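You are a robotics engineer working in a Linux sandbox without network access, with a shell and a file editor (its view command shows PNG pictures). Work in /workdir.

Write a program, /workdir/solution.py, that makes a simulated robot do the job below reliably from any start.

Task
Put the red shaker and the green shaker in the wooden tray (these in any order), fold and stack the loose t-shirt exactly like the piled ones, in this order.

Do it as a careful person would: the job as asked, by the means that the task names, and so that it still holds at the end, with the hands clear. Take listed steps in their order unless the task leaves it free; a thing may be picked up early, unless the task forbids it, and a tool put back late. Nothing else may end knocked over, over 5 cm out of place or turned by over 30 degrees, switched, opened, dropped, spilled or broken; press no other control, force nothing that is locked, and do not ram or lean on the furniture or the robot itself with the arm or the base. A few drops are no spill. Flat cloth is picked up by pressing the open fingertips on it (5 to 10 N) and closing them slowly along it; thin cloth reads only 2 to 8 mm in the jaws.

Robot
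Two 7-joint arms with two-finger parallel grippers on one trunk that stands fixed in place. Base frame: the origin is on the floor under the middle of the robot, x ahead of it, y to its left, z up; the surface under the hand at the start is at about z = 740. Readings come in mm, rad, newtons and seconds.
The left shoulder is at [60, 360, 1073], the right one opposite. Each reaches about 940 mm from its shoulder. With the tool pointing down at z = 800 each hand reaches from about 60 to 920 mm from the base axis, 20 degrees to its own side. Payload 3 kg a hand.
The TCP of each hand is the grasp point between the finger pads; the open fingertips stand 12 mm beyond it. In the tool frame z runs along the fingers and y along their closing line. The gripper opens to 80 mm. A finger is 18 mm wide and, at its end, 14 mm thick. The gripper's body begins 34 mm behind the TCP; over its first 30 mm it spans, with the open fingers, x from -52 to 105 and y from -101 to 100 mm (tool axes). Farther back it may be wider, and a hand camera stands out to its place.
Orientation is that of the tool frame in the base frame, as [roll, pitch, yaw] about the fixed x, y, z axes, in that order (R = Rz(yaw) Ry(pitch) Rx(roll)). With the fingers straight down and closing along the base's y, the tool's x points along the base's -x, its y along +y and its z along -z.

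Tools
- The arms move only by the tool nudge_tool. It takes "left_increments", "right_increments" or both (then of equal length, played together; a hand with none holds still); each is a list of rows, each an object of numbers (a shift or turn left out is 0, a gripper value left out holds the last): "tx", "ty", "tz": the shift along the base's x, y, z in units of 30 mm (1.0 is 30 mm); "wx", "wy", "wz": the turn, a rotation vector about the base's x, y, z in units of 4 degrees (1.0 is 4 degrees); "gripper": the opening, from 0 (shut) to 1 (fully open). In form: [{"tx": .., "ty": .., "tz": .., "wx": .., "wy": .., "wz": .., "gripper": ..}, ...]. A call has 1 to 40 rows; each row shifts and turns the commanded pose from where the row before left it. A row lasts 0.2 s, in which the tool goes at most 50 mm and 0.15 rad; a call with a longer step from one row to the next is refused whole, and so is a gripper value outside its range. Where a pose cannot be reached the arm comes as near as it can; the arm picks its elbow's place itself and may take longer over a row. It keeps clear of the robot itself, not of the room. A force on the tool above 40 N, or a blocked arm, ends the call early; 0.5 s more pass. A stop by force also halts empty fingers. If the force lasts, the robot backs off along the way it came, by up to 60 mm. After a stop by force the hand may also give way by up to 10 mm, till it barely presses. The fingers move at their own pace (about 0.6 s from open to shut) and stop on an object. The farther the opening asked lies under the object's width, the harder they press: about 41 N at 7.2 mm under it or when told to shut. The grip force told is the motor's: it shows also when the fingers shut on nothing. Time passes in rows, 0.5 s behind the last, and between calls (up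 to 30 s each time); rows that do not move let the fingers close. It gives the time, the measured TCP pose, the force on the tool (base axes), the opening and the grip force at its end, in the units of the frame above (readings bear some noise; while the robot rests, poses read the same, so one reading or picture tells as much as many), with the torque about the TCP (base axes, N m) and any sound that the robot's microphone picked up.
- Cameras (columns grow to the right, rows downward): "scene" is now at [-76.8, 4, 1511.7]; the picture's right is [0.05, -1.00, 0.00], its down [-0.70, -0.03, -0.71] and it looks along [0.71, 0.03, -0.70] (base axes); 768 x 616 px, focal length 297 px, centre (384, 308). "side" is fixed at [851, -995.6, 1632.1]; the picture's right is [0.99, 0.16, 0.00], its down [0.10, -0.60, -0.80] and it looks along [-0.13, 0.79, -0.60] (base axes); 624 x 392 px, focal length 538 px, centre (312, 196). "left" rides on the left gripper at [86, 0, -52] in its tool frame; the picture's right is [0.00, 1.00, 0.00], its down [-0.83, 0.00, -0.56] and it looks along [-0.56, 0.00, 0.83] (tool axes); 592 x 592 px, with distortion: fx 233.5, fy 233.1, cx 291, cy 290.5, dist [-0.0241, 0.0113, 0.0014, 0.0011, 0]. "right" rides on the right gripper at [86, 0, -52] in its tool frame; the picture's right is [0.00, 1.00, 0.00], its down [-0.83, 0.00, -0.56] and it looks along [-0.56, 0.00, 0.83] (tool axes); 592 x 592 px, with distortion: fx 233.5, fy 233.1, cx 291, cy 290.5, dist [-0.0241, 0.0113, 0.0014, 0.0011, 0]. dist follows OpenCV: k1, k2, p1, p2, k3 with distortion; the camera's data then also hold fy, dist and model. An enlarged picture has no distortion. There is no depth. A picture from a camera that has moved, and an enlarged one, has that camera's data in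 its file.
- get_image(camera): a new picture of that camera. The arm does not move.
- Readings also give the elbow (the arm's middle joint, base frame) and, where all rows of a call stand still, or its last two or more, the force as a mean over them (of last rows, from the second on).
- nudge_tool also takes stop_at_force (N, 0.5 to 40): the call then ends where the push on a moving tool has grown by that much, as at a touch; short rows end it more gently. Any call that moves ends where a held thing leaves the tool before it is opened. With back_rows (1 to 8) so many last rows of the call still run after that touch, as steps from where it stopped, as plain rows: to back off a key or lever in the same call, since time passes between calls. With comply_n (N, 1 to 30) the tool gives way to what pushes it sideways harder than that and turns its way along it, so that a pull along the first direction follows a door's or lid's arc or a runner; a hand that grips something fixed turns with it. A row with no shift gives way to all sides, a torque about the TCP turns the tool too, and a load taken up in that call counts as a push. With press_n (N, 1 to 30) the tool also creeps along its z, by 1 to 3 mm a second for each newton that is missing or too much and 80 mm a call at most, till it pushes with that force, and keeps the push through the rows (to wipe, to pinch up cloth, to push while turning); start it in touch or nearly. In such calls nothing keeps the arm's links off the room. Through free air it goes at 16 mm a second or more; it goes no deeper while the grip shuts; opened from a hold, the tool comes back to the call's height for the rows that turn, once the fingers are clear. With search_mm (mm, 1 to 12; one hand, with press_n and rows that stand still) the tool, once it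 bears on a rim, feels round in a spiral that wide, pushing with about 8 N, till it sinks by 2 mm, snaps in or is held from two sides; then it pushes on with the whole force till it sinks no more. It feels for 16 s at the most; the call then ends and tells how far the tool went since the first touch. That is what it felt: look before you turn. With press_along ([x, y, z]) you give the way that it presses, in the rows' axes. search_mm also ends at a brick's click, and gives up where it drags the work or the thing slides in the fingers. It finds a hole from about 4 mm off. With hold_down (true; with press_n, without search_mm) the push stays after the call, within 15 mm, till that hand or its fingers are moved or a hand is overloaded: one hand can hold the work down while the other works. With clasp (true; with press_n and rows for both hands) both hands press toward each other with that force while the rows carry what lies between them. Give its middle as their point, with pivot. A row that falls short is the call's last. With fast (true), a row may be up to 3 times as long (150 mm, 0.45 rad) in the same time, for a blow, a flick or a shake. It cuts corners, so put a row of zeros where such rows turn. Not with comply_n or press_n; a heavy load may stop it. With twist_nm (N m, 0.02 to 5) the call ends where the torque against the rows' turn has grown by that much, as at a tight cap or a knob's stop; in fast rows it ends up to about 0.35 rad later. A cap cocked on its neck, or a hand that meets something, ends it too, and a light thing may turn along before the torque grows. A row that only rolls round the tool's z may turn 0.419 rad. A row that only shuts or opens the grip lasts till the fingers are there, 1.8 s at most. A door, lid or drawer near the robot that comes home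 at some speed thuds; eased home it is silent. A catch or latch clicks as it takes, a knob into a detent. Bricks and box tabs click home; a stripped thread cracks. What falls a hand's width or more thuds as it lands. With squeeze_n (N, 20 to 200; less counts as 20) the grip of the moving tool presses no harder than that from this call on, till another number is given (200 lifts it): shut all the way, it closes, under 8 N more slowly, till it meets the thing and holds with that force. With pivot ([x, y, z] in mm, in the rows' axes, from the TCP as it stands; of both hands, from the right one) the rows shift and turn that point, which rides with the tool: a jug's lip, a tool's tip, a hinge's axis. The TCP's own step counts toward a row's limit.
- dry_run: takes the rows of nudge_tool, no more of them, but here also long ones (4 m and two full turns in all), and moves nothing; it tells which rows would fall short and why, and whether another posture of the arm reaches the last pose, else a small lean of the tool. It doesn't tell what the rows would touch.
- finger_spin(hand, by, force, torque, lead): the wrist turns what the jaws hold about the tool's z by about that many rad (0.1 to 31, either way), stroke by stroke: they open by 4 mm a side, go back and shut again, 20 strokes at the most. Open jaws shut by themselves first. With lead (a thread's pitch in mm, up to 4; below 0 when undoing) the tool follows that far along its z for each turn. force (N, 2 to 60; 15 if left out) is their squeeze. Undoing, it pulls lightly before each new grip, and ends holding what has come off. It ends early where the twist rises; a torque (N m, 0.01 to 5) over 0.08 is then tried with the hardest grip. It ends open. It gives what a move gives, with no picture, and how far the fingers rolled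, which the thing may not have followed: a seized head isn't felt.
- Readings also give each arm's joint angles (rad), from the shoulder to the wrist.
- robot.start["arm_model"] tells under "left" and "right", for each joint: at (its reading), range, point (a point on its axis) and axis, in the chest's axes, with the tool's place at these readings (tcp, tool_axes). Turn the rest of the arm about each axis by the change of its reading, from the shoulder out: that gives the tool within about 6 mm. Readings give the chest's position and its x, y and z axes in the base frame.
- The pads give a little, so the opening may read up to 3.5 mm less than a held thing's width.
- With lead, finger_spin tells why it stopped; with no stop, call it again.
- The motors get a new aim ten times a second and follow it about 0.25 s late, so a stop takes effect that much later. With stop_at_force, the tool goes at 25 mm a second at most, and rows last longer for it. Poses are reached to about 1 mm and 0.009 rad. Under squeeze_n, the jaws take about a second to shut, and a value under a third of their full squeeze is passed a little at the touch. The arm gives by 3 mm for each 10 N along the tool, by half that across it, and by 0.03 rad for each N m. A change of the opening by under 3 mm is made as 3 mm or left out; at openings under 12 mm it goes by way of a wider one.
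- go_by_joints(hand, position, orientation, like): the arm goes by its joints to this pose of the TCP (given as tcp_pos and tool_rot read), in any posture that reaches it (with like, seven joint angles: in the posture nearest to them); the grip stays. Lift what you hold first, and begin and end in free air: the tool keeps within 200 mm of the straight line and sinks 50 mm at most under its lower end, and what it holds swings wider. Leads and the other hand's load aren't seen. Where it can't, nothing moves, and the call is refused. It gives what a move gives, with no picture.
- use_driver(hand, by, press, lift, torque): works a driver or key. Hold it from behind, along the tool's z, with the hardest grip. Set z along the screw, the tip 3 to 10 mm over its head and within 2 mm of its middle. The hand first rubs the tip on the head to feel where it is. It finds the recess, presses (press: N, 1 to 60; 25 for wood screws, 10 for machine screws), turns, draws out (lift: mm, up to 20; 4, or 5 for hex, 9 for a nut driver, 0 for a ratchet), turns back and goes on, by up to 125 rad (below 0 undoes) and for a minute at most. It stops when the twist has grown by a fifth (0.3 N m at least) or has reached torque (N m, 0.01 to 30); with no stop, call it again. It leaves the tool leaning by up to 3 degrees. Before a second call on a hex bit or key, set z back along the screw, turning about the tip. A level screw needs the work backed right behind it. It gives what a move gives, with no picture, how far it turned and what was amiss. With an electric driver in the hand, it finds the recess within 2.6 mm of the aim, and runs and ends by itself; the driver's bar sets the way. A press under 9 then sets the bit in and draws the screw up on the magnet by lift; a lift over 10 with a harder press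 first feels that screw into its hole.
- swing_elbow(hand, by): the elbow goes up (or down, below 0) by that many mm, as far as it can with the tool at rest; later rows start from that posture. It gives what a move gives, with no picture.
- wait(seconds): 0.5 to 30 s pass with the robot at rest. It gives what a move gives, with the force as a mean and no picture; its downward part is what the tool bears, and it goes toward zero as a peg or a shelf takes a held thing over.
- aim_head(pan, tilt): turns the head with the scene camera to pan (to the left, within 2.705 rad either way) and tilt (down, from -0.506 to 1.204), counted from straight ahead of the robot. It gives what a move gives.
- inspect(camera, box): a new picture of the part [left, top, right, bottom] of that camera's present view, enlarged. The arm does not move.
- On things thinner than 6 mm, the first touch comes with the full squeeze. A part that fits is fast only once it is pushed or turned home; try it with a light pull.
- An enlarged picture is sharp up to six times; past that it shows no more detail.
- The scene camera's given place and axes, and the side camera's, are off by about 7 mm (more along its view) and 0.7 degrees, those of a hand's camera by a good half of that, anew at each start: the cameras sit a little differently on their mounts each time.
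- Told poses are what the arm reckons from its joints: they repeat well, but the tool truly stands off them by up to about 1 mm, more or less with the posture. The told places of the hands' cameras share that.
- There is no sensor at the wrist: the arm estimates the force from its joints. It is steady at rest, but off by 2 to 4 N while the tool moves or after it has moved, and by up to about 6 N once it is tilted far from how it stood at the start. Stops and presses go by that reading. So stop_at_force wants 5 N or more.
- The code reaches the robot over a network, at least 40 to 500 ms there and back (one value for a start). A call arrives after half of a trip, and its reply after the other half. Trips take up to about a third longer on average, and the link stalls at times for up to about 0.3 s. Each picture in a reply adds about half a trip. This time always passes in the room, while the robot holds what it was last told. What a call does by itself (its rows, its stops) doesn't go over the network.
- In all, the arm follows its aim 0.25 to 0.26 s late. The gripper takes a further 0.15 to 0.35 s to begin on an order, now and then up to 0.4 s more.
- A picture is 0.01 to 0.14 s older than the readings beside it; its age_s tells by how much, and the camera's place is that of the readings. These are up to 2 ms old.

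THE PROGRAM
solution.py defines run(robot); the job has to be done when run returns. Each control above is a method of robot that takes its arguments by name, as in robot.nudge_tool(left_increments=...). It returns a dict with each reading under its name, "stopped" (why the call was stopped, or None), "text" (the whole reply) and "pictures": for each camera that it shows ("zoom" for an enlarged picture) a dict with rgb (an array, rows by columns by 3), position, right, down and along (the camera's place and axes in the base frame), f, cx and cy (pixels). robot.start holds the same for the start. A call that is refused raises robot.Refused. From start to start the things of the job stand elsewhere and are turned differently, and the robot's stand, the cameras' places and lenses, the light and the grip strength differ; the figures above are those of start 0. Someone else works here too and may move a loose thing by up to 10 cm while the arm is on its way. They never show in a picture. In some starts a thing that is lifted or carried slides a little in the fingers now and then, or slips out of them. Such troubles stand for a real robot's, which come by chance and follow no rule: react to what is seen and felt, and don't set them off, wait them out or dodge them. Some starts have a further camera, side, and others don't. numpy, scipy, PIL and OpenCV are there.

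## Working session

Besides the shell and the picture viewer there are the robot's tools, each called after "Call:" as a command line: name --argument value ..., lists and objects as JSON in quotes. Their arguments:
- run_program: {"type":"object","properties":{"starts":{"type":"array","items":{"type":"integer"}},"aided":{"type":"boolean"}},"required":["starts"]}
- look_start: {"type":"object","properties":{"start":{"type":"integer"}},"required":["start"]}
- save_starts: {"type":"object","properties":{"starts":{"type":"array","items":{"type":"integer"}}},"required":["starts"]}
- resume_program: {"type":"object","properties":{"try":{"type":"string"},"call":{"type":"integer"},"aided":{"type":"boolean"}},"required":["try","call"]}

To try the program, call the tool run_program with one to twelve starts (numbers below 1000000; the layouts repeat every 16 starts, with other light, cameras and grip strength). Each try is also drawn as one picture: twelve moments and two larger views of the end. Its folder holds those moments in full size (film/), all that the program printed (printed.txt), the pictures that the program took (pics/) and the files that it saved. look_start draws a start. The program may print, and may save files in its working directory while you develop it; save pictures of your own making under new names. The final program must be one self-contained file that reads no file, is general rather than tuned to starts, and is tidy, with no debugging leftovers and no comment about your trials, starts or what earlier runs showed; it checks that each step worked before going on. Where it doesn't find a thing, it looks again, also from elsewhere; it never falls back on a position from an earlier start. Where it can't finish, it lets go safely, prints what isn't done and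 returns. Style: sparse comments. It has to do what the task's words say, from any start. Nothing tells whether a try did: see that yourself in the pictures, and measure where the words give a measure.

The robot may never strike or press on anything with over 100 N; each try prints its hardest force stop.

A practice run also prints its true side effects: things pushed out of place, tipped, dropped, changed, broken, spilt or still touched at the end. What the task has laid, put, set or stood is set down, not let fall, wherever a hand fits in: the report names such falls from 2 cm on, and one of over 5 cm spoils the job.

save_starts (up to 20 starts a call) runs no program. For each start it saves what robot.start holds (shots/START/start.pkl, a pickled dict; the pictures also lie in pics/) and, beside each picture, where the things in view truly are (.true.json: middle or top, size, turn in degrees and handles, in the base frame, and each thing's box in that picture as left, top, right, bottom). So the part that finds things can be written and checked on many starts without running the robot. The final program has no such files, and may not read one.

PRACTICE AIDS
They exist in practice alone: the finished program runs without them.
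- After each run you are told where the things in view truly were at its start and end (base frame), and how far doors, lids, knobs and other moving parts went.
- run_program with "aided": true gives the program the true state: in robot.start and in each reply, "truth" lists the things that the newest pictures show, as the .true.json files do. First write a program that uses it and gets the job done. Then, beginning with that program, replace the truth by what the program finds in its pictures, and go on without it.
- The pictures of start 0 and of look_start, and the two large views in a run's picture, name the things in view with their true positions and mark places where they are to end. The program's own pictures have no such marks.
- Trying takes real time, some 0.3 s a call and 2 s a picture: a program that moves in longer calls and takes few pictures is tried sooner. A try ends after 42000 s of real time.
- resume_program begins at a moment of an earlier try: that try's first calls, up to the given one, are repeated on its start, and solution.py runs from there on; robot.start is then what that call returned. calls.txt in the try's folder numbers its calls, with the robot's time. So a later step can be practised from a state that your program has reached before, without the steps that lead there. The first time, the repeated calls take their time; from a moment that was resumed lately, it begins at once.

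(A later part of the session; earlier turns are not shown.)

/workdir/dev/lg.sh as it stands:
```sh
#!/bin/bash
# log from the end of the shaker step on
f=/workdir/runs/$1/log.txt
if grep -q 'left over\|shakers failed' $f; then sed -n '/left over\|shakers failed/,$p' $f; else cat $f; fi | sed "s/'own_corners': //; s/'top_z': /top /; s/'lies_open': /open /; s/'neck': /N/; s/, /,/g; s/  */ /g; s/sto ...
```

```bash
cd /workdir; cat src/b_shakers.py src/c_bench.py
```

```text
# ---------------------------------------------------------------- shakers

EGG_RADIUS, EGG_HALF_LENGTH, EGG_GRIP_ABOVE = 21.0, 27.5, 4.0
TRAY_HEIGHT, TRAY_WALL = 35.0, 5.0
BALL = np.array([[math.cos(a), math.sin(a) * math.cos(b), math.sin(a) * math.sin(b)]
                 for a in np.linspace(0, math.pi, 17) for b in np.linspace(0, 2 * math.pi, 24, endpoint=False)])


def find_egg(picture, colour, table, near=None):
    """The patch of that colour which has a shaker's size and does not lie on cloth."""
    best, best_cost = None, 1.0
    yellow = picture.colour('yellow')
    for blob in picture.blobs(picture.colour(colour), table + EGG_RADIUS):
        slant = -unit(np.append(blob.centre, blob.z) - picture.origin)[2]
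        size = blob.area * slant / (math.pi * EGG_RADIUS * (EGG_RADIUS + EGG_HALF_LENGTH) / 2)
        if not (0.3 < size < 1.6 and blob.whole and slant > 0.4) or blob.share_around(yellow) > 0.5:
            continue
        on_table = blob.share_around(picture.colour('grey') | picture.colour('brown') | yellow)
        cost = abs(math.log(size)) * 0.6 + 2 * (1 - blob.solidity) + (1 - on_table)
        if near is not None:
            cost += max(0.0, np.linalg.norm(blob.centre - near) - 130) / 200
        if cost < best_cost:
            best, best_cost = blob, cost
    return best


def fit_egg(blob):
    """The middle of a lying egg's thickest part and the direction of its long axis."""
    def model(v):
        points = BALL * [EGG_HALF_LENGTH, EGG_RADIUS, EGG_RADIUS] * v[3]
        points[:, 0] += v[4] * (np.abs(points[:, 0]) / EGG_HALF_LENGTH - 1)
        return placed(points, v[:2], v[2], blob.z)

    v, _ = min((blob.fit(model, [*blob.centre, a, 1.0, 0.0]) for a in (0.0, 1.05, 2.1)), key=lambda r: r[1])
    return v[:2] - 0.5 * np.clip(v[4], -4, 4) * heading(v[2]), v[2]


class Tray:
    def __init__(self, blob, table):
        corner = 14.0
        arcs = np.array([heading(a) for a in np.linspace(0.01, 2 * math.pi + 0.01, 32, endpoint=False)])

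        def model(v):
            rings = [np.sign(arcs) * (v[3:5] - corner - inset) + corner * arcs for inset in (0.0, 4.0)]
            points = [np.column_stack([r, np.full(len(r), z)]) for r, z in zip(rings, (TRAY_HEIGHT, 0.0))]
            return placed(np.vstack(points), v[:2], v[2], table)

        centre, sides, degrees = cv2.minAreaRect(blob.outline.astype(np.float32))
        v, self.misfit = blob.fit(model, [*centre, math.radians(degrees), sides[0] / 2, sides[1] / 2])
        self.centre, self.angle, self.half = v[:2], v[2], v[3:5]
        if self.half[0] < self.half[1]:
            self.angle, self.half = self.angle + math.pi / 2, self.half[::-1]

    def room(self, points):
        """How far points lie inside the walls."""
        return (self.half - TRAY_WALL - np.abs(relative(points, self.centre, self.angle))).min(-1)


def find_tray(picture, table, near=None):
    grey, brown = picture.colour('grey'), picture.colour('brown')
    mask = brown | picture.colour('red') | picture.colour('green')
    mask = cv2.morphologyEx(mask.astype(np.uint8), cv2.MORPH_CLOSE, np.ones((5, 5), np.uint8))
    trays = []
    for blob in picture.blobs(mask, table + TRAY_HEIGHT, least=100):
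        if not (9000 < blob.area < 36000 and blob.solidity > 0.8 and blob.whole):
            continue
        if near is not None and np.linalg.norm(blob.centre - near) > 220:
            continue
        if blob.share_inside(brown) > 0.45 and blob.share_around(grey) > 0.55:
            trays.append(Tray(blob, table))
    trays = [t for t in trays if t.misfit < 5 and t.half[1] > 35]
    return min(trays, key=lambda t: t.misfit, default=None)


def egg_releases(bench, hand, tray, other):
    """Poses for setting an egg down in the tray, those first that leave it and the fingers most room."""
    arms = bench.arms
    ring = np.array([heading(a) for a in np.linspace(0, 2 * math.pi, 16, endpoint=False)])
    fingers = [(u, s * v) for u in (-13, 0, 13) for v in (24, 41) for s in (-1, 1)]
    footprint = np.vstack([ring * [EGG_HALF_LENGTH, EGG_RADIUS], 9 * ring[::4], fingers])
    grid = np.stack(np.meshgrid(np.arange(-48, 49, 3.0), np.arange(-30, 31, 3.0)), -1).reshape(-1, 2)
    offsets = placed(grid, np.zeros(2), tray.angle)
    outward = arms.bearing(hand, tray.centre)
    farther = offsets @ heading(outward)
    options = []
    for way in outward + np.radians(np.arange(-90, 91, 7.5)):
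        points = tray.centre + offsets[:, None] + placed(footprint, np.zeros(2), way)
        room = tray.room(points).min(1)
        if other is None:
            score = np.minimum(room, 5) + 0.12 * np.abs(grid[:, 0]) + 0.06 * farther
        else:
            apart = np.linalg.norm(points - other, axis=-1).min(1) - EGG_RADIUS - 3
            score = np.minimum(np.minimum(room, 6), 0.5 * apart + 2) + 0.02 * (room + apart)
        for degrees, camera_up in ((0, False), (8, False), (15, False), (20, True), (25, True), (30, True), (35, True)):
            if degrees and abs(way - outward) > 1.1 or camera_up and SIDE[hand] * (outward - way) > 0.14:
                continue
            lean = math.radians(degrees)
            resting = TRAY_WALL + math.hypot(EGG_RADIUS * math.cos(lean), EGG_HALF_LENGTH * math.sin(lean))
            p = pose(tray.centre - EGG_GRIP_ABOVE * math.sin(lean) * heading(way), 0.0,
                     way - camera_up * SIDE[hand] * math.pi, lean * heading(way))
            hull = rotation(p).apply(HAND_HULL)
            p[2] = bench.table + max(resting + 2 + EGG_GRIP_ABOVE * math.cos(lean), TRAY_HEIGHT + 3 - hull[:, 2].min())
            possible = (arms.slack(hand, p) - farther > 4) & (p[0] + offsets[:, 0] + hull[:, 0].max() < bench.back)
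            value = np.where(possible, score - 3 * lean - 0.5 * abs(way - outward), -np.inf)
            if value.max() > -12:
                options.append((value.max(), shifted(p, offsets[value.argmax()])))
    return [p for _, p in sorted(options, key=lambda o: -o[0])]


# ---------------------------------------------------------------- the work place

TABLE_THICKNESS, SILL_ROOM = 25.0, 65.0


class Bench:
    """The table and what is on it, as the robot has seen and felt it."""

    def __init__(self, robot):
        self.arms = Arms(robot)
        CLOCK[0] = self.arms  # DEV
        self.table = 740.0
        self.touch = {}
        self.pile_seen = self.middle = self.front = self.back = self.clear = None

    def parked(self, hand):
        return pose((330.0, 600.0 * SIDE[hand]), self.table + 380)

    def park(self):
        arms = self.arms
        if any(np.abs(arms.aim[h] - self.parked(h)).max() > 0.01 for h in HANDS):
            low = [h for h in HANDS if arms.aim[h][2] < self.table + 170]
            rise = [{h: shifted(arms.aim[h], z=self.table + 170 - arms.aim[h][2]) for h in low}] if low else []
            arms.play(*rise, {h: self.parked(h) for h in HANDS})
        for hand in HANDS:
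            elbow_aside = -0.9 < arms.state[hand + '_joint angles'][2] < -0.05
            if not (elbow_aside and arms.arrived(hand, self.parked(hand), 25)):
                arms.travel(hand, self.parked(hand), splay=0.35)

    def overview(self, left=520):
        """An enlarged head-camera picture of the working part of the table."""
        corners = [[*(self.middle + [dx, dy]), self.table] for dx in (-230, 400) for dy in (-400, left)]
        return self.arms.picture('scene', self.head_view.box_round(corners))

    def garments(self, picture):
        """The pile, which shows a print and is compact, and the loose shirt."""
        cloth = [b for b in picture.blobs(picture.colour('yellow'), self.table + 35, 100)
                 if 18000 < b.area < 250000 and b.share_around(picture.colour('grey')) > 0.4]
        printed = [b for b in cloth if b.solidity > 0.75 and b.share_inside(picture.colour('print')) > 0.03]
        pile = max(printed, key=lambda b: b.solidity, default=None)
        loose = max((b for b in cloth if b is not pile), key=lambda b: b.area, default=None)
        return pile, loose

    def survey(self):
        """Turns the head to the work, calibrates the cameras, maps the free table and feels its height."""
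        arms = self.arms
        self.park()
        for pan in (None, 0.0, 0.5, -0.5):
            if pan is not None:
                arms.note(arms.robot.aim_head(pan=pan, tilt=0.8))
            pile, loose = self.garments(arms.picture('scene', [150, 150, 618, 470]))
            if pile and loose:
                break
        else:
            raise Trouble('the pile and the loose t-shirt were not found')
        self.pile_seen, self.middle = pile.centre, (pile.centre + loose.centre) / 2
        arms.note(arms.robot.aim_head(pan=angle_of(self.middle + 100), tilt=0.8))
        self.head_view = arms.picture('scene')
        views = [('scene', self.overview())]
        for dx, dy, z, yaw, lean_x, lean_y in ((-90, 250, 250, 0, 0, 0), (-110, 230, 270, -0.7, -0.35, 0),
                                               (-30, 240, 210, -1.4, 0, 0.35), (30, 260, 260, -2.8, 0.3, 0)):
            arms.play({h: pose(self.middle + [dx, dy * SIDE[h]], self.table + z, yaw * SIDE[h],
                               (lean_x, lean_y * SIDE[h])) for h in HANDS}, {'rows': 1})
            views += [(h, arms.picture(h)) for h in HANDS]
        arms.mounts = calibrate(views, Grid(self.middle - [320, 620], self.middle + [480, 780], 2.0), self.table)
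        for name, picture in views:
            picture.origin, picture.axes = picture.corrected(arms.mounts.get(name, np.zeros(6)))
        self.views = views
        self.find_edges(views[0][1])
        self.map_table(views[0][1])

    def find_edges(self, picture):
        """The table's near edge, and how far the hands may go towards the wall and its sill."""
        grid = Grid(self.middle - [330, 100], self.middle + [620, 350], 2.0)
        x = grid.xy[:, 0, 0]
        floor = grid.sample(picture, picture.colour('brown'), self.table).mean(1) > 0.5
        foot = x[floor & (x < self.middle[0])].max(initial=x[0])
        self.front = foot + (foot - picture.origin[0]) * TABLE_THICKNESS / (picture.origin[2] - self.table)
        light = cv2.GaussianBlur(grid.sample(picture, picture.light, self.table), (0, 0), 1.5)
        step = np.median(np.gradient(light, axis=0), 1)
        step = np.abs(step - ndimage.median_filter(step, 21)) * (x > self.front + 480) * (x < self.front + 680)
        self.back = x[np.argmax(step > 0.6 * step.max())] - SILL_ROOM
        log('front', self.front, 'back', self.back)  # DEV

    def map_table(self, picture):
        """How far each place of the table lies from things and edges."""
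        grid = self.grid = Grid(self.middle - [330, 520], self.middle + [520, 800], 3.0)
        grey = grid.sample(picture, picture.colour('grey'), self.table) > 0.5
        light = cv2.GaussianBlur(grid.sample(picture, picture.light, self.table), (0, 0), 1.2)
        smooth = np.hypot(*np.gradient(light)) < 0.045
        labels, _ = ndimage.label(ndimage.binary_opening(grey & smooth, iterations=4))
        near = np.linalg.norm(grid.xy - self.middle, axis=-1) < 200
        bare = labels == np.bincount(labels[near & (labels > 0)]).argmax()
        specks, _ = ndimage.label(~bare)
        bare |= np.bincount(specks.ravel())[specks] < 80
        self.bare = bare
        self.clear = ndimage.distance_transform_edt(bare) * grid.cell
        cv2.imwrite('bare.png', bare[::-1, ::-1].astype(np.uint8) * 255)  # DEV

    def free_spot(self, hands, wanted):
        """A bare place near the wanted one that these hands reach."""
        xy = self.grid.xy
        beyond = np.max([np.linalg.norm(xy - self.arms.shoulder[h][:2], axis=-1) for h in hands], 0) - 750
        score = np.minimum(self.clear, 95) - 0.1 * np.linalg.norm(xy - wanted, axis=-1) - 2 * np.maximum(beyond, 0)
        return xy[np.unravel_index(score.argmax(), score.shape)]

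    def feel_table(self, hand):
        """The told height at which this hand's open fingertips just touch the table."""
        arms = self.arms
        xy = self.free_spot([hand], self.middle + [-60, 100 * SIDE[hand]])
        level = self.table + FINGERTIP
        arms.play({hand: pose(xy, level + 150), OTHER[hand]: self.parked(OTHER[hand]), 'grip': {hand: 30}},
                  {hand: pose(xy, level + 14)}, {'rows': 1})
        if arms.play({hand: pose(xy, level - 20), 'speed': 12}, stop_at_force=8):
            self.touch[hand] = arms.aim[hand][2]
        arms.play({hand: pose(xy, level + 150)})

    def leant(self, hand, p, most=0.4, slack=10.0):
        """The pose, leant away from the shoulder as far as the reach asks for."""
        outward = heading(self.arms.bearing(hand, p))
        for lean in np.arange(0, most + 0.01, 0.025):
            q = np.append(p[:4], p[4:] + lean * outward)
            if self.arms.slack(hand, q) >= slack:
                break
        return q


class ShakerStep:
    def __init__(self, bench):
        self.bench, self.arms = bench, bench.arms
        self.tray = None

    def look(self):
        """Where the shakers are, from the head or else from above with either hand."""
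        bench, arms = self.bench, self.arms
        bench.park()
        eggs, tray = {}, None
        for camera, spot in (('scene', None), ('right', (60, -120)), ('left', (60, 200)), ('right', (120, -260))):
            if spot is None:
                picture = bench.overview()
                bench.map_table(picture)
            else:
                above = bench.leant(camera, pose(bench.middle + spot, bench.table + 300))
                arms.play({camera: above, OTHER[camera]: bench.parked(OTHER[camera]), 'grip': {camera: FULL_OPENING}})
                picture = arms.picture(camera)
            tray = tray or find_tray(picture, bench.table)
            for colour in ('red', 'green'):
                blob = find_egg(picture, colour, bench.table)
                if blob is not None and colour not in eggs:
                    eggs[colour] = blob.centre
            if tray and len(eggs) == 2:
                break
        self.tray = tray or self.tray
        if self.tray is None:
            raise Trouble('the tray was not found')
        return eggs

    def run(self):
        """Gives the shakers that are not in the tray at the end."""
        for attempt in range(11):
            eggs = self.look()
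            inside = [c for c, xy in eggs.items() if self.tray.room(xy) > -8]
            outside = sorted(set(eggs) - set(inside), key=lambda c: np.linalg.norm(eggs[c] - self.tray.centre))
            log('eggs', eggs, 'tray', self.tray.centre, self.tray.angle, 'inside', inside)  # DEV
            if not outside or attempt == 10:
                return [c for c in ('red', 'green') if c not in inside]
            self.move(outside[0], eggs[outside[0]], inside[0] if inside else None, eggs)

    def move(self, colour, xy, inside, eggs):
        bench, arms = self.bench, self.arms
        filler = min(HANDS, key=lambda h: np.linalg.norm(self.tray.centre - arms.shoulder[h][:2]))
        grasp = pose(xy, bench.table + EGG_RADIUS)
        direct = arms.slack(filler, grasp) > -25 or arms.slack(filler, grasp) > arms.slack(OTHER[filler], grasp)
        hand = filler if direct else OTHER[filler]
        other = eggs[inside] if inside else None
        releases = egg_releases(bench, filler, self.tray, other)
        if not releases:
            raise Trouble('the tray is out of reach')
        if not self.pick(hand, colour, xy, releases[0][3] if direct else 0.0):
            return
        if direct:
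            for release in self.aim_at_tray(hand, releases[0], inside, other)[:6]:
                if not self.holding(hand) or self.set_down(hand, release):
                    return
        for _ in range(3):
            if self.holding(hand):
                spot = bench.free_spot(HANDS, (xy + self.tray.centre) / 2)
                yaw = arms.yaw_near(hand, spot, 0.0, 0.0)
                if self.set_down(hand, pose(spot, bench.table + EGG_RADIUS + EGG_GRIP_ABOVE + 1, yaw)):
                    return
                xy = bench.middle - [100, 0]

    def holding(self, hand):
        return 30 < self.arms.opening(hand) < 58

    def pick(self, hand, colour, xy, yaw):
        bench, arms = self.bench, self.arms
        above = bench.leant(hand, pose(xy, bench.table + 150))
        arms.play({hand: above, OTHER[hand]: bench.parked(OTHER[hand]), 'grip': {hand: FULL_OPENING}})
        grasp = None
        for _ in range(5):
            blob = find_egg(arms.picture(hand), colour, bench.table, xy)
            if blob is None:
                return False
            seen, axis = fit_egg(blob)
            settled = grasp is not None and np.linalg.norm(seen - xy) < 8 and abs(wrap(axis - yaw, math.pi)) < 0.3
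            xy, yaw = seen, arms.yaw_near(hand, seen, axis, yaw)
            grasp = bench.leant(hand, pose(xy, bench.table + EGG_RADIUS + EGG_GRIP_ABOVE, yaw))
            if xy[0] + rotation(grasp).apply(HAND_HULL)[:, 0].max() > bench.back:
                yaw = grasp[3] = arms.yaw_near(hand, seen, axis, 0.0)
            grasp[:3] = np.append(xy, blob.z) - EGG_GRIP_ABOVE * rotation(grasp).apply([0, 0, 1])
            grasp[2] = max(grasp[2], bench.table + 15 + 46 * abs(rotation(grasp).apply([0, 1, 0])[2]))
            log('egg', colour, xy, axis, grasp)  # DEV
            if settled:
                break
            arms.play({hand: shifted(grasp, z=95)})
        arms.play({hand: shifted(grasp, z=45), 'grip': {hand: 64}}, {hand: grasp, 'speed': 70})
        if not arms.arrived(hand, grasp, 8):
            return False
        arms.play({'grip': {hand: 0}}, {'rows': 2}, squeeze_n=25)
        log('gripped', arms.opening(hand), arms.state[hand + '_finger_force'])  # DEV
        if not self.holding(hand):
            arms.play({'grip': {hand: 64}})
            return False
        arms.play({hand: shifted(grasp, z=30), 'speed': 80}, {hand: shifted(grasp, z=85), 'speed': 150})
        return self.holding(hand)

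    def aim_at_tray(self, hand, release, inside, other):
        """Carries the shaker to the tray and looks again where there is room in it."""
        bench, arms = self.bench, self.arms
        outward = arms.bearing(hand, release)
        camera_up = abs(release[3] - outward) > 1.8
        view = pose(self.tray.centre - (135 if camera_up else 60) * heading(outward), bench.table + 135,
                    outward - camera_up * SIDE[hand] * 3.0, camera_up * 0.5 * heading(outward))
        arms.play({hand: bench.leant(hand, view), 'speed': 200})
        if not self.holding(hand):
            return []
        picture = arms.picture(hand)
        tray = find_tray(picture, bench.table, self.tray.centre)
        if tray is None or np.abs(tray.half - self.tray.half).max() > 5:
            log('tray not seen well from the hand')  # DEV
            arms.play({hand: shifted(arms.aim[hand], (-120, 0), 30), 'speed': 200})
            tray = find_tray(arms.picture(hand), bench.table, self.tray.centre)
        if tray is not None and np.abs(tray.half - self.tray.half).max() < 5:
            self.tray = tray
        blob = inside and find_egg(picture, inside, bench.table + TRAY_WALL, self.tray.centre)
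        log('tray', self.tray.centre, self.tray.angle, self.tray.half, 'other', blob.centre if blob else other)  # DEV
        return egg_releases(bench, hand, self.tray, blob.centre if blob else other)

    def set_down(self, hand, release):
        """Opens the fingers only where the shaker is down; gives whether it let go."""
        arms = self.arms
        over = shifted(release, z=self.bench.table + 95 - release[2])
        way = [{hand: over, 'speed': 200}, {hand: shifted(release, z=42), 'speed': 80}]
        if not arms.feasible(*way, {hand: release}):
            return False
        if not arms.play(*way) and self.holding(hand):
            arms.play({hand: release}, stop_at_force=7)
        log('release', release, 'at', arms.aim[hand] - release, arms.force(hand), arms.opening(hand))  # DEV
        down = arms.arrived(hand, release, 9)
        if down:
            arms.play({'grip': {hand: arms.opening(hand) + 9}}, {'rows': 2}, squeeze_n=200)
        arms.play({hand: shifted(arms.aim[hand], z=45), 'speed': 70}, {hand: over})
        return down
```

```bash
cd /workdir; cat src/d_shape.py dev/e9.py dev/xlib.py dev/stages.py
```

```text
# ---------------------------------------------------------------- the shirt's shape

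# One half of the flat shirt: along its axis from the hem, and sideways.
HEM, ARMPIT, CUFF, SLEEVE, SHOULDER, NECK = (0, 155), (240, 157), (228, 191), (305, 254), (380, 142), (432, 53)
HALF_PATTERN = np.array([HEM, ARMPIT, CUFF, SLEEVE, SHOULDER, NECK, (420, 22)], float)
PATTERN = np.vstack([HALF_PATTERN, HALF_PATTERN[::-1] * [1, -1]])
PRINT_MIDDLE, COLLAR_RISE, PILE_HALF = (260.0, 0.0), 12.0, (100.0, 90.0)
STEP = 5.0


def resampled(polygon, step=STEP):
    """Evenly spaced points round a polygon, and their outward normals."""
    closed = np.vstack([polygon, polygon[:1]])
    along = np.append(0, np.cumsum(np.linalg.norm(np.diff(closed, axis=0), axis=1)))
    points = np.column_stack([np.interp(np.arange(0, along[-1], step), along, c) for c in closed.T])
    if cv2.contourArea(points.astype(np.float32), oriented=True) < 0:
        points = points[::-1]
    tangents = np.roll(points, -2, 0) - np.roll(points, 2, 0)
    return points, tangents[:, ::-1] * [1, -1] / np.maximum(np.linalg.norm(tangents, axis=1, keepdims=True), 1e-6)


def tidied(mask):
    return ndimage.binary_closing(ndimage.binary_opening(mask, iterations=2), iterations=3)


def silhouette(grid, mask, printed):
    """The largest patch of a mask of cloth; None if it is too small for a shirt."""
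    labels, _ = ndimage.label(mask)
    areas = np.bincount(labels[mask], minlength=1) * grid.cell ** 2
    return Silhouette(grid, ndimage.binary_fill_holes(labels == areas.argmax()), printed) if areas.max() > 4000 else None


class Silhouette:
    """A patch of cloth, and where the print shows in it."""

    def __init__(self, grid, mask, printed):
        printed = grid.xy[ndimage.binary_opening(printed & mask)]
        self.grid, self.mask, self.printed = grid, mask, printed if len(printed) > 30 else printed[:0]
        contour = max(cv2.findContours(mask.astype(np.uint8), cv2.RETR_EXTERNAL, cv2.CHAIN_APPROX_NONE)[0], key=len)
        outline = ndimage.gaussian_filter1d(grid.place(contour[:, 0, ::-1]), 1.2, axis=0, mode='wrap')
        self.points, self.normals = resampled(outline)
        self.points += self.normals * grid.cell / 2
        self.tree = spatial.cKDTree(np.hstack([self.points, 22 * self.normals]))
        self.area = mask.sum() * grid.cell ** 2
        self.centre = grid.xy[mask].mean(0)

    def tips(self):
        """The corners and lobes of the outline, each with the way that it points."""
        span = 7
        chords = self.points - (np.roll(self.points, span, 0) + np.roll(self.points, -span, 0)) / 2
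        bulge = np.sum(chords * self.normals, 1)
        peaks = (bulge > 8) & (bulge == ndimage.maximum_filter1d(bulge, 11, mode='wrap'))
        return [(self.points[k], unit(chords[k])) for k in np.flatnonzero(peaks)]


def shoulder_line(sideways):
    return np.interp(abs(sideways), [NECK[1], SHOULDER[1]], [NECK[0], SHOULDER[0]])


def folded_half(hem, shoulder):
    """Half the outline once the side is folded in, so far from the axis at the hem and at the shoulder."""
    return np.array([(0, hem), (shoulder_line(shoulder), shoulder), *HALF_PATTERN[-2:]], float)


def joined(left_half, right_half):
    return np.vstack([left_half, right_half[::-1] * [1, -1]])


class Fit:
    """A flat outline, or its part round a point, laid where its edges run along the silhouette's."""

    def __init__(self, shape, origin, angle, outline=PATTERN, part=None):
        self.shape, self.origin, self.angle = shape, np.array(origin, float), angle
        self.points, self.normals = resampled(outline)
        tolerances = (16, 14, 12, 10, 8, 7, 6)
        if part is not None:
            near = np.linalg.norm(self.points - part, axis=1) < 135
            self.points, self.normals, tolerances = self.points[near], self.normals[near], (32, 26, 20, *tolerances)
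        for tolerance in tolerances:
            points, normals, gaps, weights = self.agreement(tolerance)
            middle = weights @ points / max(weights.sum(), 1e-9)
            arms = (points - middle) / 150
            slopes = np.column_stack([normals, arms[:, 0] * normals[:, 1] - arms[:, 1] * normals[:, 0]])
            move = np.linalg.solve(slopes.T * weights @ slopes + 0.5 * np.eye(3), slopes.T @ (weights * gaps))
            self.origin = placed(self.origin - middle, middle + move[:2], move[2] / 150)
            self.angle += move[2] / 150
        self.matched = self.agreement(12)[3]
        outline = outline.astype(np.float32)
        self.beyond = np.array([-cv2.pointPolygonTest(outline, (float(a), float(b)), True)
                                for a, b in self.local(shape.points)])
        self.score = STEP * (self.matched.sum() - np.clip((self.beyond - 12) / 50, 0, 1).sum())
        if len(shape.printed):
            self.score += 150 - 2.5 * min(np.linalg.norm(shape.printed.mean(0) - self.place(PRINT_MIDDLE)), 100)

    def place(self, local):
        return placed(local, self.origin, self.angle)

    def local(self, points):
        return relative(points, self.origin, self.angle)

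    def agreement(self, tolerance):
        points, normals = self.place(self.points), placed(self.normals, np.zeros(2), self.angle)
        unlike, nearest = self.shape.tree.query(np.hstack([points, 22 * normals]))
        gaps = np.sum((self.shape.points[nearest] - points) * normals, 1)
        return points, normals, gaps, np.exp(-0.5 * (unlike / (tolerance + 2)) ** 4)

    def seen(self, local, radius):
        """The share of the outline round this point that shows in the silhouette."""
        return self.matched[np.linalg.norm(self.points - local, axis=1) < radius].mean()

    def edge(self, axis, sign, low, high):
        """Where the silhouette ends along (0) or across (1) the pattern, between two places on the other axis."""
        points, normals = self.local(self.shape.points), placed(self.shape.normals, np.zeros(2), -self.angle)
        chosen = (normals[:, axis] * sign > 0.5) & (points[:, 1 - axis] > low) & (points[:, 1 - axis] < high)
        return np.median(points[chosen, axis]) if chosen.any() else math.nan

    def site(self, local, radius=50):
        """Where a point near the outline lies, going by the edges next to it."""
        _, normals, gaps, weights = self.agreement(16)
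        weights = weights * (np.linalg.norm(self.points - local, axis=1) < radius)
        return self.place(local) + np.linalg.solve(normals.T * weights @ normals + 0.7 * np.eye(2),
                                                   normals.T @ (weights * gaps))


def fit_pattern(shape, cell=12.0):
    """Lets pairs of like edges vote for where the pattern lies, and refines the best places."""
    points, normals = resampled(PATTERN)
    grid = Grid(shape.centre - 900, shape.centre + 900, cell)
    places = []
    for angle in np.radians(np.arange(0, 360, 6)):
        i, j = np.nonzero(shape.normals @ placed(normals, np.zeros(2), angle).T > 0.97)
        origins = shape.points[i] - placed(points[j], np.zeros(2), angle)
        votes = np.zeros(grid.shape)
        np.add.at(votes, tuple(np.clip(np.round(grid.index(origins)).astype(int), 0, grid.shape[0] - 1).T), 1)
        votes = ndimage.gaussian_filter(votes, 0.8)
        peaks = np.argwhere((votes == ndimage.maximum_filter(votes, 5)) & (votes > 0.6 * votes.max()))
        places += [(votes[tuple(k)], grid.place(k), angle) for k in peaks]
    places.sort(key=lambda p: -p[0])
    return max((Fit(shape, origin, angle) for _, origin, angle in places[:70]), key=lambda f: f.score)


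def printed_pixels(blob):
    return np.argwhere(blob.picture.colour('red') & (blob.filled() > 0))[:, ::-1]


class Pile:
    """The folded shirts as a box: its middle, the way that the collars point, half sizes and height."""

    def __init__(self, blobs, table):
        self.table, self.blobs = table, blobs
        prints = [printed_pixels(b) for b in blobs]

        def marks(height):
            return np.array([b.picture.on_level(p, table + height).mean(0) for b, p in zip(blobs, prints)])

        self.height = min(np.arange(10.0, 130.0), key=lambda height: marks(height).var(0).sum())
        middle, mark = blobs[-1].centre, marks(self.height).mean(0)
        v = optimize.least_squares(lambda v: np.concatenate([b.misfit(self.corners(v[:2], v[2], v[3:])) for b in blobs]),
                                   [*middle, angle_of(middle - mark), *PILE_HALF], loss='soft_l1', f_scale=2).x
        self.centre, self.angle, self.half = v[:2], v[2], v[3:]
        self.mark = relative(mark, self.centre, self.angle)

    def corners(self, centre, angle, half):
        rim = np.sign(COMPASS + 1e-6) * (half - 14) + 14 * COMPASS
        rims = [np.column_stack([rim, np.full(len(rim), z)]) for z in (8, self.height - 6)]
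        collar = [(half[0] + COLLAR_RISE, k * NECK[1], self.height - 6) for k in (-1, 1)]
        return placed(np.vstack([*rims, collar]), centre, angle, self.table)

    def outline(self):
        return self.corners(self.centre, self.angle, self.half)[:, :2]

    def follow(self, blob, least=5.0, tolerance=4.0):
        """Takes over the place of a patch that has the pile's outline, if it has been moved."""
        if blob is not None:
            v, misfit = blob.fit(lambda v: self.corners(v[:2], v[2], self.half), [*blob.centre, self.angle])
            log('follow', v, misfit)  # DEV
            if misfit < tolerance and (np.linalg.norm(v[:2] - self.centre) > least or abs(v[2] - self.angle) > least / 120):
                self.centre, self.angle = v[:2], v[2]
import traceback
VARIANTS = {0: {}, 4: {}, 15: dict(shoulder=12, hem=6), 11: dict(shoulder=24, hem=8), 13: dict(hem_bite=36, drag2=40), 2: dict(inset=24, bite=48, rest=24)}
def finale(step):
    b = step.bench
    b.park(); b.overview(); c = step.cloth.pile.centre
    top_view(step, c); zoom(b, 'scene', c); zoom(b, 'side', c)
def run(robot):
    step = None
    try:
        b, tray = prelude(robot)
        V.update(rounds=7, accept=True); V.update(VARIANTS.get(which(robot), {}))
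        log('variant', V)
        step = ShirtStep(b, tray)
        step.run()
        log('done')
        if step.pushed: finale(step)
    except Exception as e:
        log(traceback.format_exc()); print(repr(e))
        if step: finale(step)
    if step: log([{k: v for k, v in t.items() if k in ('name', 'centre', 'corners', 'top_z', 'size', 'yaw')} for t in b.arms.state.get('truth') or [] if 'shirt' in t['name']])
STARTS = {486.5: 0, 631.1: 1, 561.1: 2, 508.8: 3, 485.2: 4, 528.0: 5, 455.9: 6, 583.8: 7, 521.6: 8, 497.6: 9, 583.0: 10, 507.4: 11, 594.5: 12, 523.9: 13, 486.1: 14, 622.7: 15}
def which(robot):
    x = robot.start['left_tcp_pos'][0]
    return STARTS[min(STARTS, key=lambda k: abs(k - x))]
def tshirt(arms):
    for t in arms.state.get('truth') or []:
        if t['name'] == 'yellow t-shirt':
            return dict(zip('ABCDN', np.array(t['own_corners'] + [t['neck']], float)))
def prelude(robot, shakers=True):
    b = Bench(robot)
    b.survey()
    for h in HANDS: b.feel_table(h)
    log(b.touch)
    step = ShakerStep(b)
    try: log('left over', step.run())
    except Exception as e: log('shakers failed', repr(e))
    return b, step.tray
import sys,pickle,cv2,numpy as np,glob,os,re
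sys.path.insert(0,'/workdir/dev')
from ortho import ortho
OFF=[(0,0),(0,0),(0,100),(-50,-150),(-100,-300),(0,100),(0,100),(0,50),(0,100),(0,0),(0,-100),(0,150),(0,0),(-100,-200),(0,100),(-150,-150)]
# stages.py cols cell RUN_startS[:p,p..] ...
cols,cell=int(sys.argv[1]),float(sys.argv[2]); ims=[]
for a in sys.argv[3:]:
    run,_,ps=a.partition(':'); d='/workdir/runs/'+run; k=int(run.split('start')[1].split('_')[0])%16
    fs=['%s/p%02d.pkl'%(d,int(p)) for p in ps.split(',')] if ps else [f[:-3]+'pkl' for f in sorted(glob.glob(d+'/p*.fit'))][1:]
    o=np.array(OFF[k])
    for f in fs:
        im,px=ortho(f,o+[420,-130],o+[860,500],cell)
        t='/'.join(f.split('/')[-2:])[:-4]
        if os.path.exists(f[:-3]+'fit'):
            n,pts,m,sp,sc=pickle.load(open(f[:-3]+'fit','rb')); t+=' %s %.0f'%(n,sc)
            for q,w in zip(pts[::2],m[::2]): cv2.circle(im,px(q),1,(0,130,0) if w>.5 else (200,0,200),-1)
        cv2.putText(im,t,(30,14),0,0.45,(0,0,255),1); ims.append(im)
h,w=ims[0].shape[:2]; ims=[cv2.resize(i,(w,h)) for i in ims]
while len(ims)%cols: ims.append(ims[0]*0)
cv2.imwrite('/workdir/tmp/m.png',np.vstack([np.hstack(ims[i:i+cols]) for i in range(0,len(ims),cols)]))
```

```bash
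cd /workdir; ls runs | grep 014; dev/lg.sh 014_start4 260 | grep -v 'travel\|follow' | head -120
```

```text
014_start0
014_start11
014_start13
014_start15
014_start2
014_start4
[132.3|453] left over []
[132.3|453] variant {'rounds': 7,'accept': True}
[138.6|475] p23 right {top 813,[[599,-180,741],[555,-129,741],[527,-98,745],[659,-236,741]],open 0.24,N[558,-63,741]}
[148.9|507] p24 right {top 813,[[599,-180,741],[555,-129,741],[527,-98,745],[659,-236,741]],open 0.24,N[558,-63,741]}
[153.6|524] p25 scene {top 813,[[599,-180,741],[555,-129,741],[527,-98,745],[659,-236,741]],open 0.24,N[558,-63,741]}
[153.6|524] pile [ 501.99 -555.14] 0.012567438844054615 [100.31 89.8 ] 34.0 room -464.25895542737294 285.74104457262706 mark [-55.63 0.62]
[153.6|528] p26 scene {top 813,[[599,-180,741],[555,-129,741],[527,-98,745],[659,-236,741]],open 0.24,N[558,-63,741]}
[153.6|528] fit any score 303 origin [ 337.57 -371.01] angle 57 matched 0.18 area 37
[161.8|552] p27 left {top 813,[[599,-180,741],[555,-129,741],[527,-98,745],[659,-236,741]],open 0.24,N[558,-63,741]}
[161.8|552] tips [array([ 690.,-256.]),array([ 616.,-279.]),array([ 527.,-261.]),array([ 466.,-172.]),array([518.,-58.]),array([594.,-67.])] shoulders 0
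[169.3|673] down l[ 670. -238. 758.] o49.9 f0 F[0.8 0.5 2.6]
[173.1|813] shut l[ 672. -240. 757.] o4.5 f44 F[-0.6 -0.1 6.7]
[189.1|1424] left told [ 514.95 -328.01 843.15 -1.57 0.11 -0.17] off [-0.85 1.81 -6.95 0. -0.01 -0.01] []
[195.5|1465] p28 scene {top 803,[[580,-111,771],[555,-4,743],[462,0,741],[499,-337,753]],open 0.39,N[439,-173,765]}
[195.5|1465] ends [array([ 563.,-336.]),array([ 469.,-358.]),array([ 398.,-149.]),array([635.,-73.]),array([556., -0.]),array([477., 12.])]
[205.2|1520] down l[474. -1. 760.] o40.2 f0 F[ 1. -0.4 -0.4] r[ 547. -325. 761.] o46.1 f0 F[-0.6 0.7 2.7]
[209.2|1689] shut l[475. -2. 756.] o4.6 f43 F[0.3 0.2 6.7] r[ 546. -324. 758.] o2.6 f43 F[-1.6 -1. 7.7]
[215.8|1933] taut 330.26867546107655 -> 380.26867546107655 l[ 369. 31. 1119.] o4.6 f43 F[-0.2 -2.1 -1.1] r[ 370. -349. 1121.] o2.6 f43 F[ 0. 2.6 -1.2]
[232.7|2400] p29 scene {top 790,[[570,-374,742],[490,-99,752],[711,39,743],[658,-311,769]],open 0.49,N[560,-163,748]}
[232.7|2401] fit any score 626 origin [ 521.48 -245.07] angle 16 matched 0.39 area 76
[232.7|2401] side 1 [ 0. 0.91 0.93 -0.03 382.26] True
[232.7|2401] side -1 [ 0. 0.99 0.96 0.07 380.57] True
[241.1|2428] p30 left {top 790,[[570,-374,742],[490,-99,752],[711,39,743],[658,-311,769]],open 0.49,N[560,-163,748]}
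[241.1|2428] tips [array([ 575.,-383.]),array([ 746.,-344.]),array([734., 44.]),array([ 495.,-103.]),array([ 723.,-140.])] shoulders 0
[248.4|2506] down l[723. 25. 758.] o49.6 f0 F[ 1.2 -1.2 1.2]
[252.6|2678] shut l[724. 24. 757.] o4.0 f43 F[-0.3 -1.1 7.5]
[264.6|3133] left told [ 514.95 -328.01 843.15 -1.57 0.11 -0.17] off [-0.35 2.01 -7.15 0.01 0. 0. ] []
[270.2|3151] left told [ 330. 600. 1120. 0. 0. 0.] off [-1.4 2.1 -6.3 -0. 0. -0.01] []
[270.2|3154] p31 scene {top 788,[[551,98,742],[603,-50,764],[513,-355,747],[512,35,754]],open 0.29,N[501,-124,742]}
[270.2|3154] ends [array([ 513.,-355.]),array([ 551.,-330.]),array([474.,-86.]),array([624.,-52.]),array([466., 3.]),array([562., 97.])]
[279.2|3219] down l[557. 84. 760.] o39.7 f0 F[ 0.5 -0.1 -1.5] r[ 520. -336. 760.] o46.6 f0 F[-0.5 0.1 -0.1]
[282.0|3312] left told [556.56 83.8 759.2 -1.66 -0. -0. ] off [ 0.84 -1.2 -4.3 -0. -0. 0. ] stopped in row 5 (right hand): the force on the tool passed its limit at 97 N (the readings are from after the []
[282.0|3312] right told [ 520.17 -335.87 759.5 1.48 0. 0. ] off [-0.37 0.17 -7.2 0. 0. -0. ] stopped in row 5 (right hand): the force on the tool passed its limit at 97 N (the readings are from after the []
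[282.0|3312] shut l[557. 83. 755.] o3.0 f44 F[1.2 0.3 0.7] r[ 520. -336. 752.] o25.0 f0 F[-1.1 0.4 0.5]
[288.8|3605] p32 scene {top 1148,[[400,-442,761],[444,-595,851],[306,-601,1116],[329,-546,721]],open 0.13,N[304,-598,914]}
[295.9|3908] p33 right {top 816,[[471,-294,741],[506,-129,742],[499,-8,754],[448,-370,748]],open 0.27,N[421,-223,785]}
[300.9|3923] fit any score 294 origin [ 806.56 -251.12] angle 162 matched 0.25 area 40
[307.7|3948] p34 left {top 816,[[471,-294,741],[506,-129,742],[499,-8,754],[448,-370,748]],open 0.27,N[421,-223,785]}
[307.7|3948] tips [array([ 475.,-386.]),array([ 532.,-328.]),array([493., 2.]),array([450., 0.]),array([ 374.,-228.]),array([ 390.,-140.])] shoulders 0
[315.2|4023] down l[ 459. -368. 756.] o49.6 f0 F[ 0.4 -0.1 1.7]
[318.8|4144] shut l[ 460. -368. 756.] o3.8 f43 F[ 1. -0.1 6.8]
[328.0|4438] left told [ 515.08 -272.43 825.68 -1.57 0.1 -0.15] off [-0.68 -0.47 -6.78 0. -0. 0. ] []
[329.5|4492] left told [ 514.95 -328.01 773.15 -1.57 0.11 -0.17] off [-0.25 -0.29 -6.25 0. 0. 0. ] []
[331.9|4557] left told [ 514.95 -328.01 843.15 -1.57 0.11 -0.17] off [-0.75 -0.49 -6.15 0. 0. 0. ] []
[337.7|4584] left told [ 330. 600. 1120. 0. 0. 0.] off [-0.8 -0.6 -6.6 -0. -0. 0. ] []
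[337.7|4587] p35 scene {top 791,[[522,-223,742],[436,34,743],[550,-1,746],[518,-381,759]],open 0.39,N[552,-156,762]}
[337.7|4587] ends [array([ 545.,-393.]),array([ 508.,-417.]),array([ 403.,-287.]),array([ 583.,-208.]),array([577.,-72.]),array([553., -2.]),array([439., 37.])]
[346.4|4625] down l[445. 24. 760.] o39.8 f0 F[-0.2 -1.2 -1.5] r[ 525. -390. 760.] o46.1 f0 F[-0.7 -0.3 0.7]
[353.4|4816] shut l[446. 23. 754.] o4.6 f11 F[ 0.2 -1.6 6.9] r[ 526. -390. 755.] o2.2 f43 F[-0.1 -0.2 6.6]
[360.0|4997] taut 421.54782399398647 -> 471.5478239939864 l[ 370. 122. 1118.] o4.2 f9 F[ 0. -0.4 -2.6] r[ 369. -349. 1119.] o2.1 f43 F[-2.1 1.5 -0.6]
[372.3|5258] p36 scene {top 775,[[500,-75,746],[713,126,742],[447,30,752],[717,-345,753]],open 0.59,N[521,-221,742]}
[372.3|5258] fit any score 818 origin [845.68 42.39] angle 220 matched 0.51 area 93
[372.3|5258] side 1 [ 1. 0. 0. 0. 381.38] False
[372.3|5258] side -1 [ 1. 0.44 0.9 0.1 359.55] False
[383.1|5302] down l[728. 115. 758.] o30.2 f0 F[ 0. -0.3 -1.4] r[ 488. -148. 758.] o26.1 f0 F[-1.1 -0.5 0.4]
[386.3|5418] shut l[730. 115. 755.] o3.8 f44 F[-1.4 0.2 5.9] r[ 489. -148. 755.] o1.8 f43 F[-1.1 0.5 6.7]
[392.9|5622] stretched 356.3228828241269 -> 395.0 {'right': 26.0,'left': 30} l[ 710. 140. 1114.] o3.5 f43 F[ 0.2 -1.8 -1.2] r[ 711. -255. 1115.] o1.8 f43 F[-0.6 2.6 -1.1]
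[392.9|5636] p37 scene {top 1120,[[692,-167,1113],[713,130,1082],[669,-134,983],[768,-197,802]],open 0.18,N[701,-258,1018]}
[392.9|5636] fit hanging score 678 origin [1034.04 156.65] angle -91 matched 0.48 area 60
[392.9|5636] hanging print 0 holds [[16.0,73.0],[411.0,81.0]] beyond 11 low edge [ 46.62 21.23 -52.83]
[401.8|5904] left told [371.4 139. 831.2 -1.57 -0. 0. ] off [-2. 1.6 -6.6 0.01 -0.01 -0. ] []
[405.4|5917] p38 scene {top 775,[[378,-172,747],[404,115,742],[498,-127,741],[713,-207,750]],open 0.49,N[470,-261,742]}
[405.4|5917] fit any score 531 origin [556.08 147.69] angle 258 matched 0.32 area 74
[405.4|5917] side 1 [ 1. 0. 0. 0. 381.13] False
[405.4|5917] side -1 [ 0.33 0.34 0.91 0.29 346.96] False
[412.7|5940] p39 left {top 775,[[378,-172,747],[404,115,742],[498,-127,741],[713,-207,750]],open 0.49,N[470,-261,742]}
[412.7|5940] tips [array([ 731.,-202.]),array([ 403.,-261.]),array([ 517.,-281.]),array([397.,124.])] shoulders 0
[420.6|6001] down l[ 707. -196. 757.] o49.9 f0 F[ 0.4 -0.3 2.7]
[424.0|6090] shut l[ 708. -198. 757.] o3.7 f43 F[-1.4 -1.9 6.6]
[436.2|6473] left told [ 514.95 -328.01 843.15 -1.57 0.11 -0.17] off [-1.95 1.21 -6.95 -0.01 -0. -0.01] []
[442.6|6493] left told [ 330. 600. 1120. 0. 0. 0.] off [-0.8 1.9 -6.1 -0.01 0. -0. ] []
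[442.6|6496] p40 scene {top 791,[[498,-147,742],[474,92,742],[552,-52,741],[506,-330,764]],open 0.41,N[562,-156,748]}
[442.6|6496] ends [array([ 569.,-338.]),array([ 460.,-323.]),array([606.,-70.]),array([490., 99.])]
[450.7|6535] down l[488. 86. 759.] o39.7 f0 F[ 0.3 -0.5 -0.9] r[ 550. -331. 760.] o45.8 f0 F[-1.6 -0.5 0.3]
[454.7|6670] shut l[488. 85. 755.] o3.8 f43 F[-1. 1.4 7.1] r[ 550. -332. 758.] o3.8 f43 F[-1.5 -0.8 6.8]
[459.8|6839] taut 420.900807210929 -> 470.900807210929 l[ 370. 123. 1119.] o3.7 f43 F[ 0.1 -2.4 -1.3] r[ 370. -349. 1120.] o3.8 f43 F[-0.4 1.8 -0.3]
[471.9|7087] p41 scene {top 769,[[497,-91,747],[710,115,742],[463,-34,749],[683,-332,763]],open 0.55,N[574,-270,742]}
[471.9|7087] fit any score 675 origin [843.48 52.45] angle 230 matched 0.42 area 86
[471.9|7087] side 1 [ 0.37 0. 0. 0. 383.26] False
[471.9|7087] side -1 [ 1. 0.43 1. -0.07 358.59] False
[481.8|7133] down l[719. 108. 758.] o29.8 f0 F[-1. -0.2 -0.2] r[ 527. -199. 757.] o25.8 f0 F[-0.9 -0.2 0.1]
[485.2|7250] shut l[720. 108. 755.] o4.2 f43 F[-0.2 0.4 6.9] r[ 528. -199. 755.] o1.9 f37 F[-1.7 1.8 6.2]
[492.0|7454] stretched 362.0190471690749 -> 395.0 {'right': 26.0,'left': 30} l[ 711. 140. 1114.] o4.0 f43 F[ 0.1 -3.3 -1.3] r[ 710. -255. 1116.] o1.9 f37 F[-0.7 3.6 -0.5]
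[492.0|7467] p42 scene {top 1116,[[683,-152,1043],[710,142,1099],[688,-141,978],[749,-187,836]],open 0.16,N[720,-277,1035]}
[492.0|7467] fit hanging score 681 origin [1026.33 141.29] angle -90 matched 0.48 area 52
[492.0|7467] hanging print 0 holds [[2.0,80.0],[397.0,78.0]] beyond 9 low edge [ 59.26 33.2 -19.18]
[504.7|7697] p43 scene {top 771,[[428,-156,741],[379,128,745],[508,-141,741],[670,-184,746]],open 0.44,N[460,-281,742]}
[504.7|7697] fit any score 448 origin [536.87 136.06] angle 260 matched 0.27 area 65
[512.7|7722] p44 left {top 771,[[428,-156,741],[379,128,745],[508,-141,741],[670,-184,746]],open 0.44,N[460,-281,742]}
[512.7|7722] tips [array([ 653.,-241.]),array([ 514.,-297.]),array([ 404.,-283.]),array([ 679.,-183.]),array([387.,140.])] shoulders 0
[520.3|7781] down l[ 638. -222. 757.] o49.9 f0 F[-0.5 -0.4 1.8]
[524.1|7875] shut l[ 640. -223. 757.] o4.2 f43 F[-1.1 2.1 7.6]
[533.2|8124] left told [ 514.95 -328.01 773.15 -1.57 0.11 -0.17] off [-3.25 0.31 -6.25 -0. 0.01 0. ] []
[541.7|8215] left told [ 330. 600. 1120. 0. 0. 0.] off [-2.9 0.5 -6.4 -0.01 0. 0.01] []
[541.7|8218] p45 scene {top 793,[[606,-165,742],[400,13,743],[615,-1,744],[483,-322,756]],open 0.4,N[492,-214,756]}
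[541.7|8218] ends [array([ 553.,-361.]),array([ 465.,-356.]),array([532.,-26.]),array([606., 3.]),array([386., 20.])]
[551.1|8261] down l[394. 9. 760.] o39.8 f0 F[ 0.5 0. -0.8] r[ 534. -353. 761.] o46.1 f0 F[-2.3 0. 4.3]
[555.7|8401] shut l[394. 8. 755.] o4.2 f43 F[-1. -0.1 5.6] r[ 535. -353. 758.] o3.5 f44 F[-3.7 -0.7 7.5]
[561.2|8563] taut 386.7138230458855 -> 436.7138230458854 l[ 370. 88. 1120.] o4.0 f43 F[-1.1 -1.5 -1.3] r[ 369. -349. 1121.] o3.4 f43 F[-1.2 2.5 -0.4]
[567.7|8744] Traceback (most recent call last):
 File "solution.py",line 1620,in run
 step.run()
 ~~~~~~~~^^
 File "solution.py",line 1290,in run
 raise Trouble('the t-shirt could not be folded neatly')
<run_path>.Trouble: the t-shirt could not be folded neatly

[573.0|8763] p46 scene {top 789,[[496,-85,742],[721,81,754],[518,-47,741],[662,-295,765]],open 0.47,N[624,-285,742]}
[580.0|8783] p47 right {top 789,[[496,-85,742],[721,81,754],[518,-47,741],[662,-295,765]],open 0.47,N[624,-285,742]}
[584.5|8796] p48 scene {top 789,[[496,-85,742],[721,81,754],[518,-47,741],[662,-295,765]],open 0.47,N[624,-285,742]}
[584.5|8801] [{'name': 'yellow t-shirt','centre': [653.0,-152.0,749.0],'corners': [[520.0,-37.0,742.0],[627.0,-343.0,746.0],[730.0,-340.0,778.0],[733.0,86.0,767.0]],top 789.0},{'name': 'folded yellow t-shirt','centre': [506.0,-555.0,771.0],'size': [189.0,229.0
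```

```bash
cd /workdir; python3 dev/stages.py 4 1.5 014_start4:26,28,29,31,35,36,38,40,41,43,45,46
```

```text
(no output)
```

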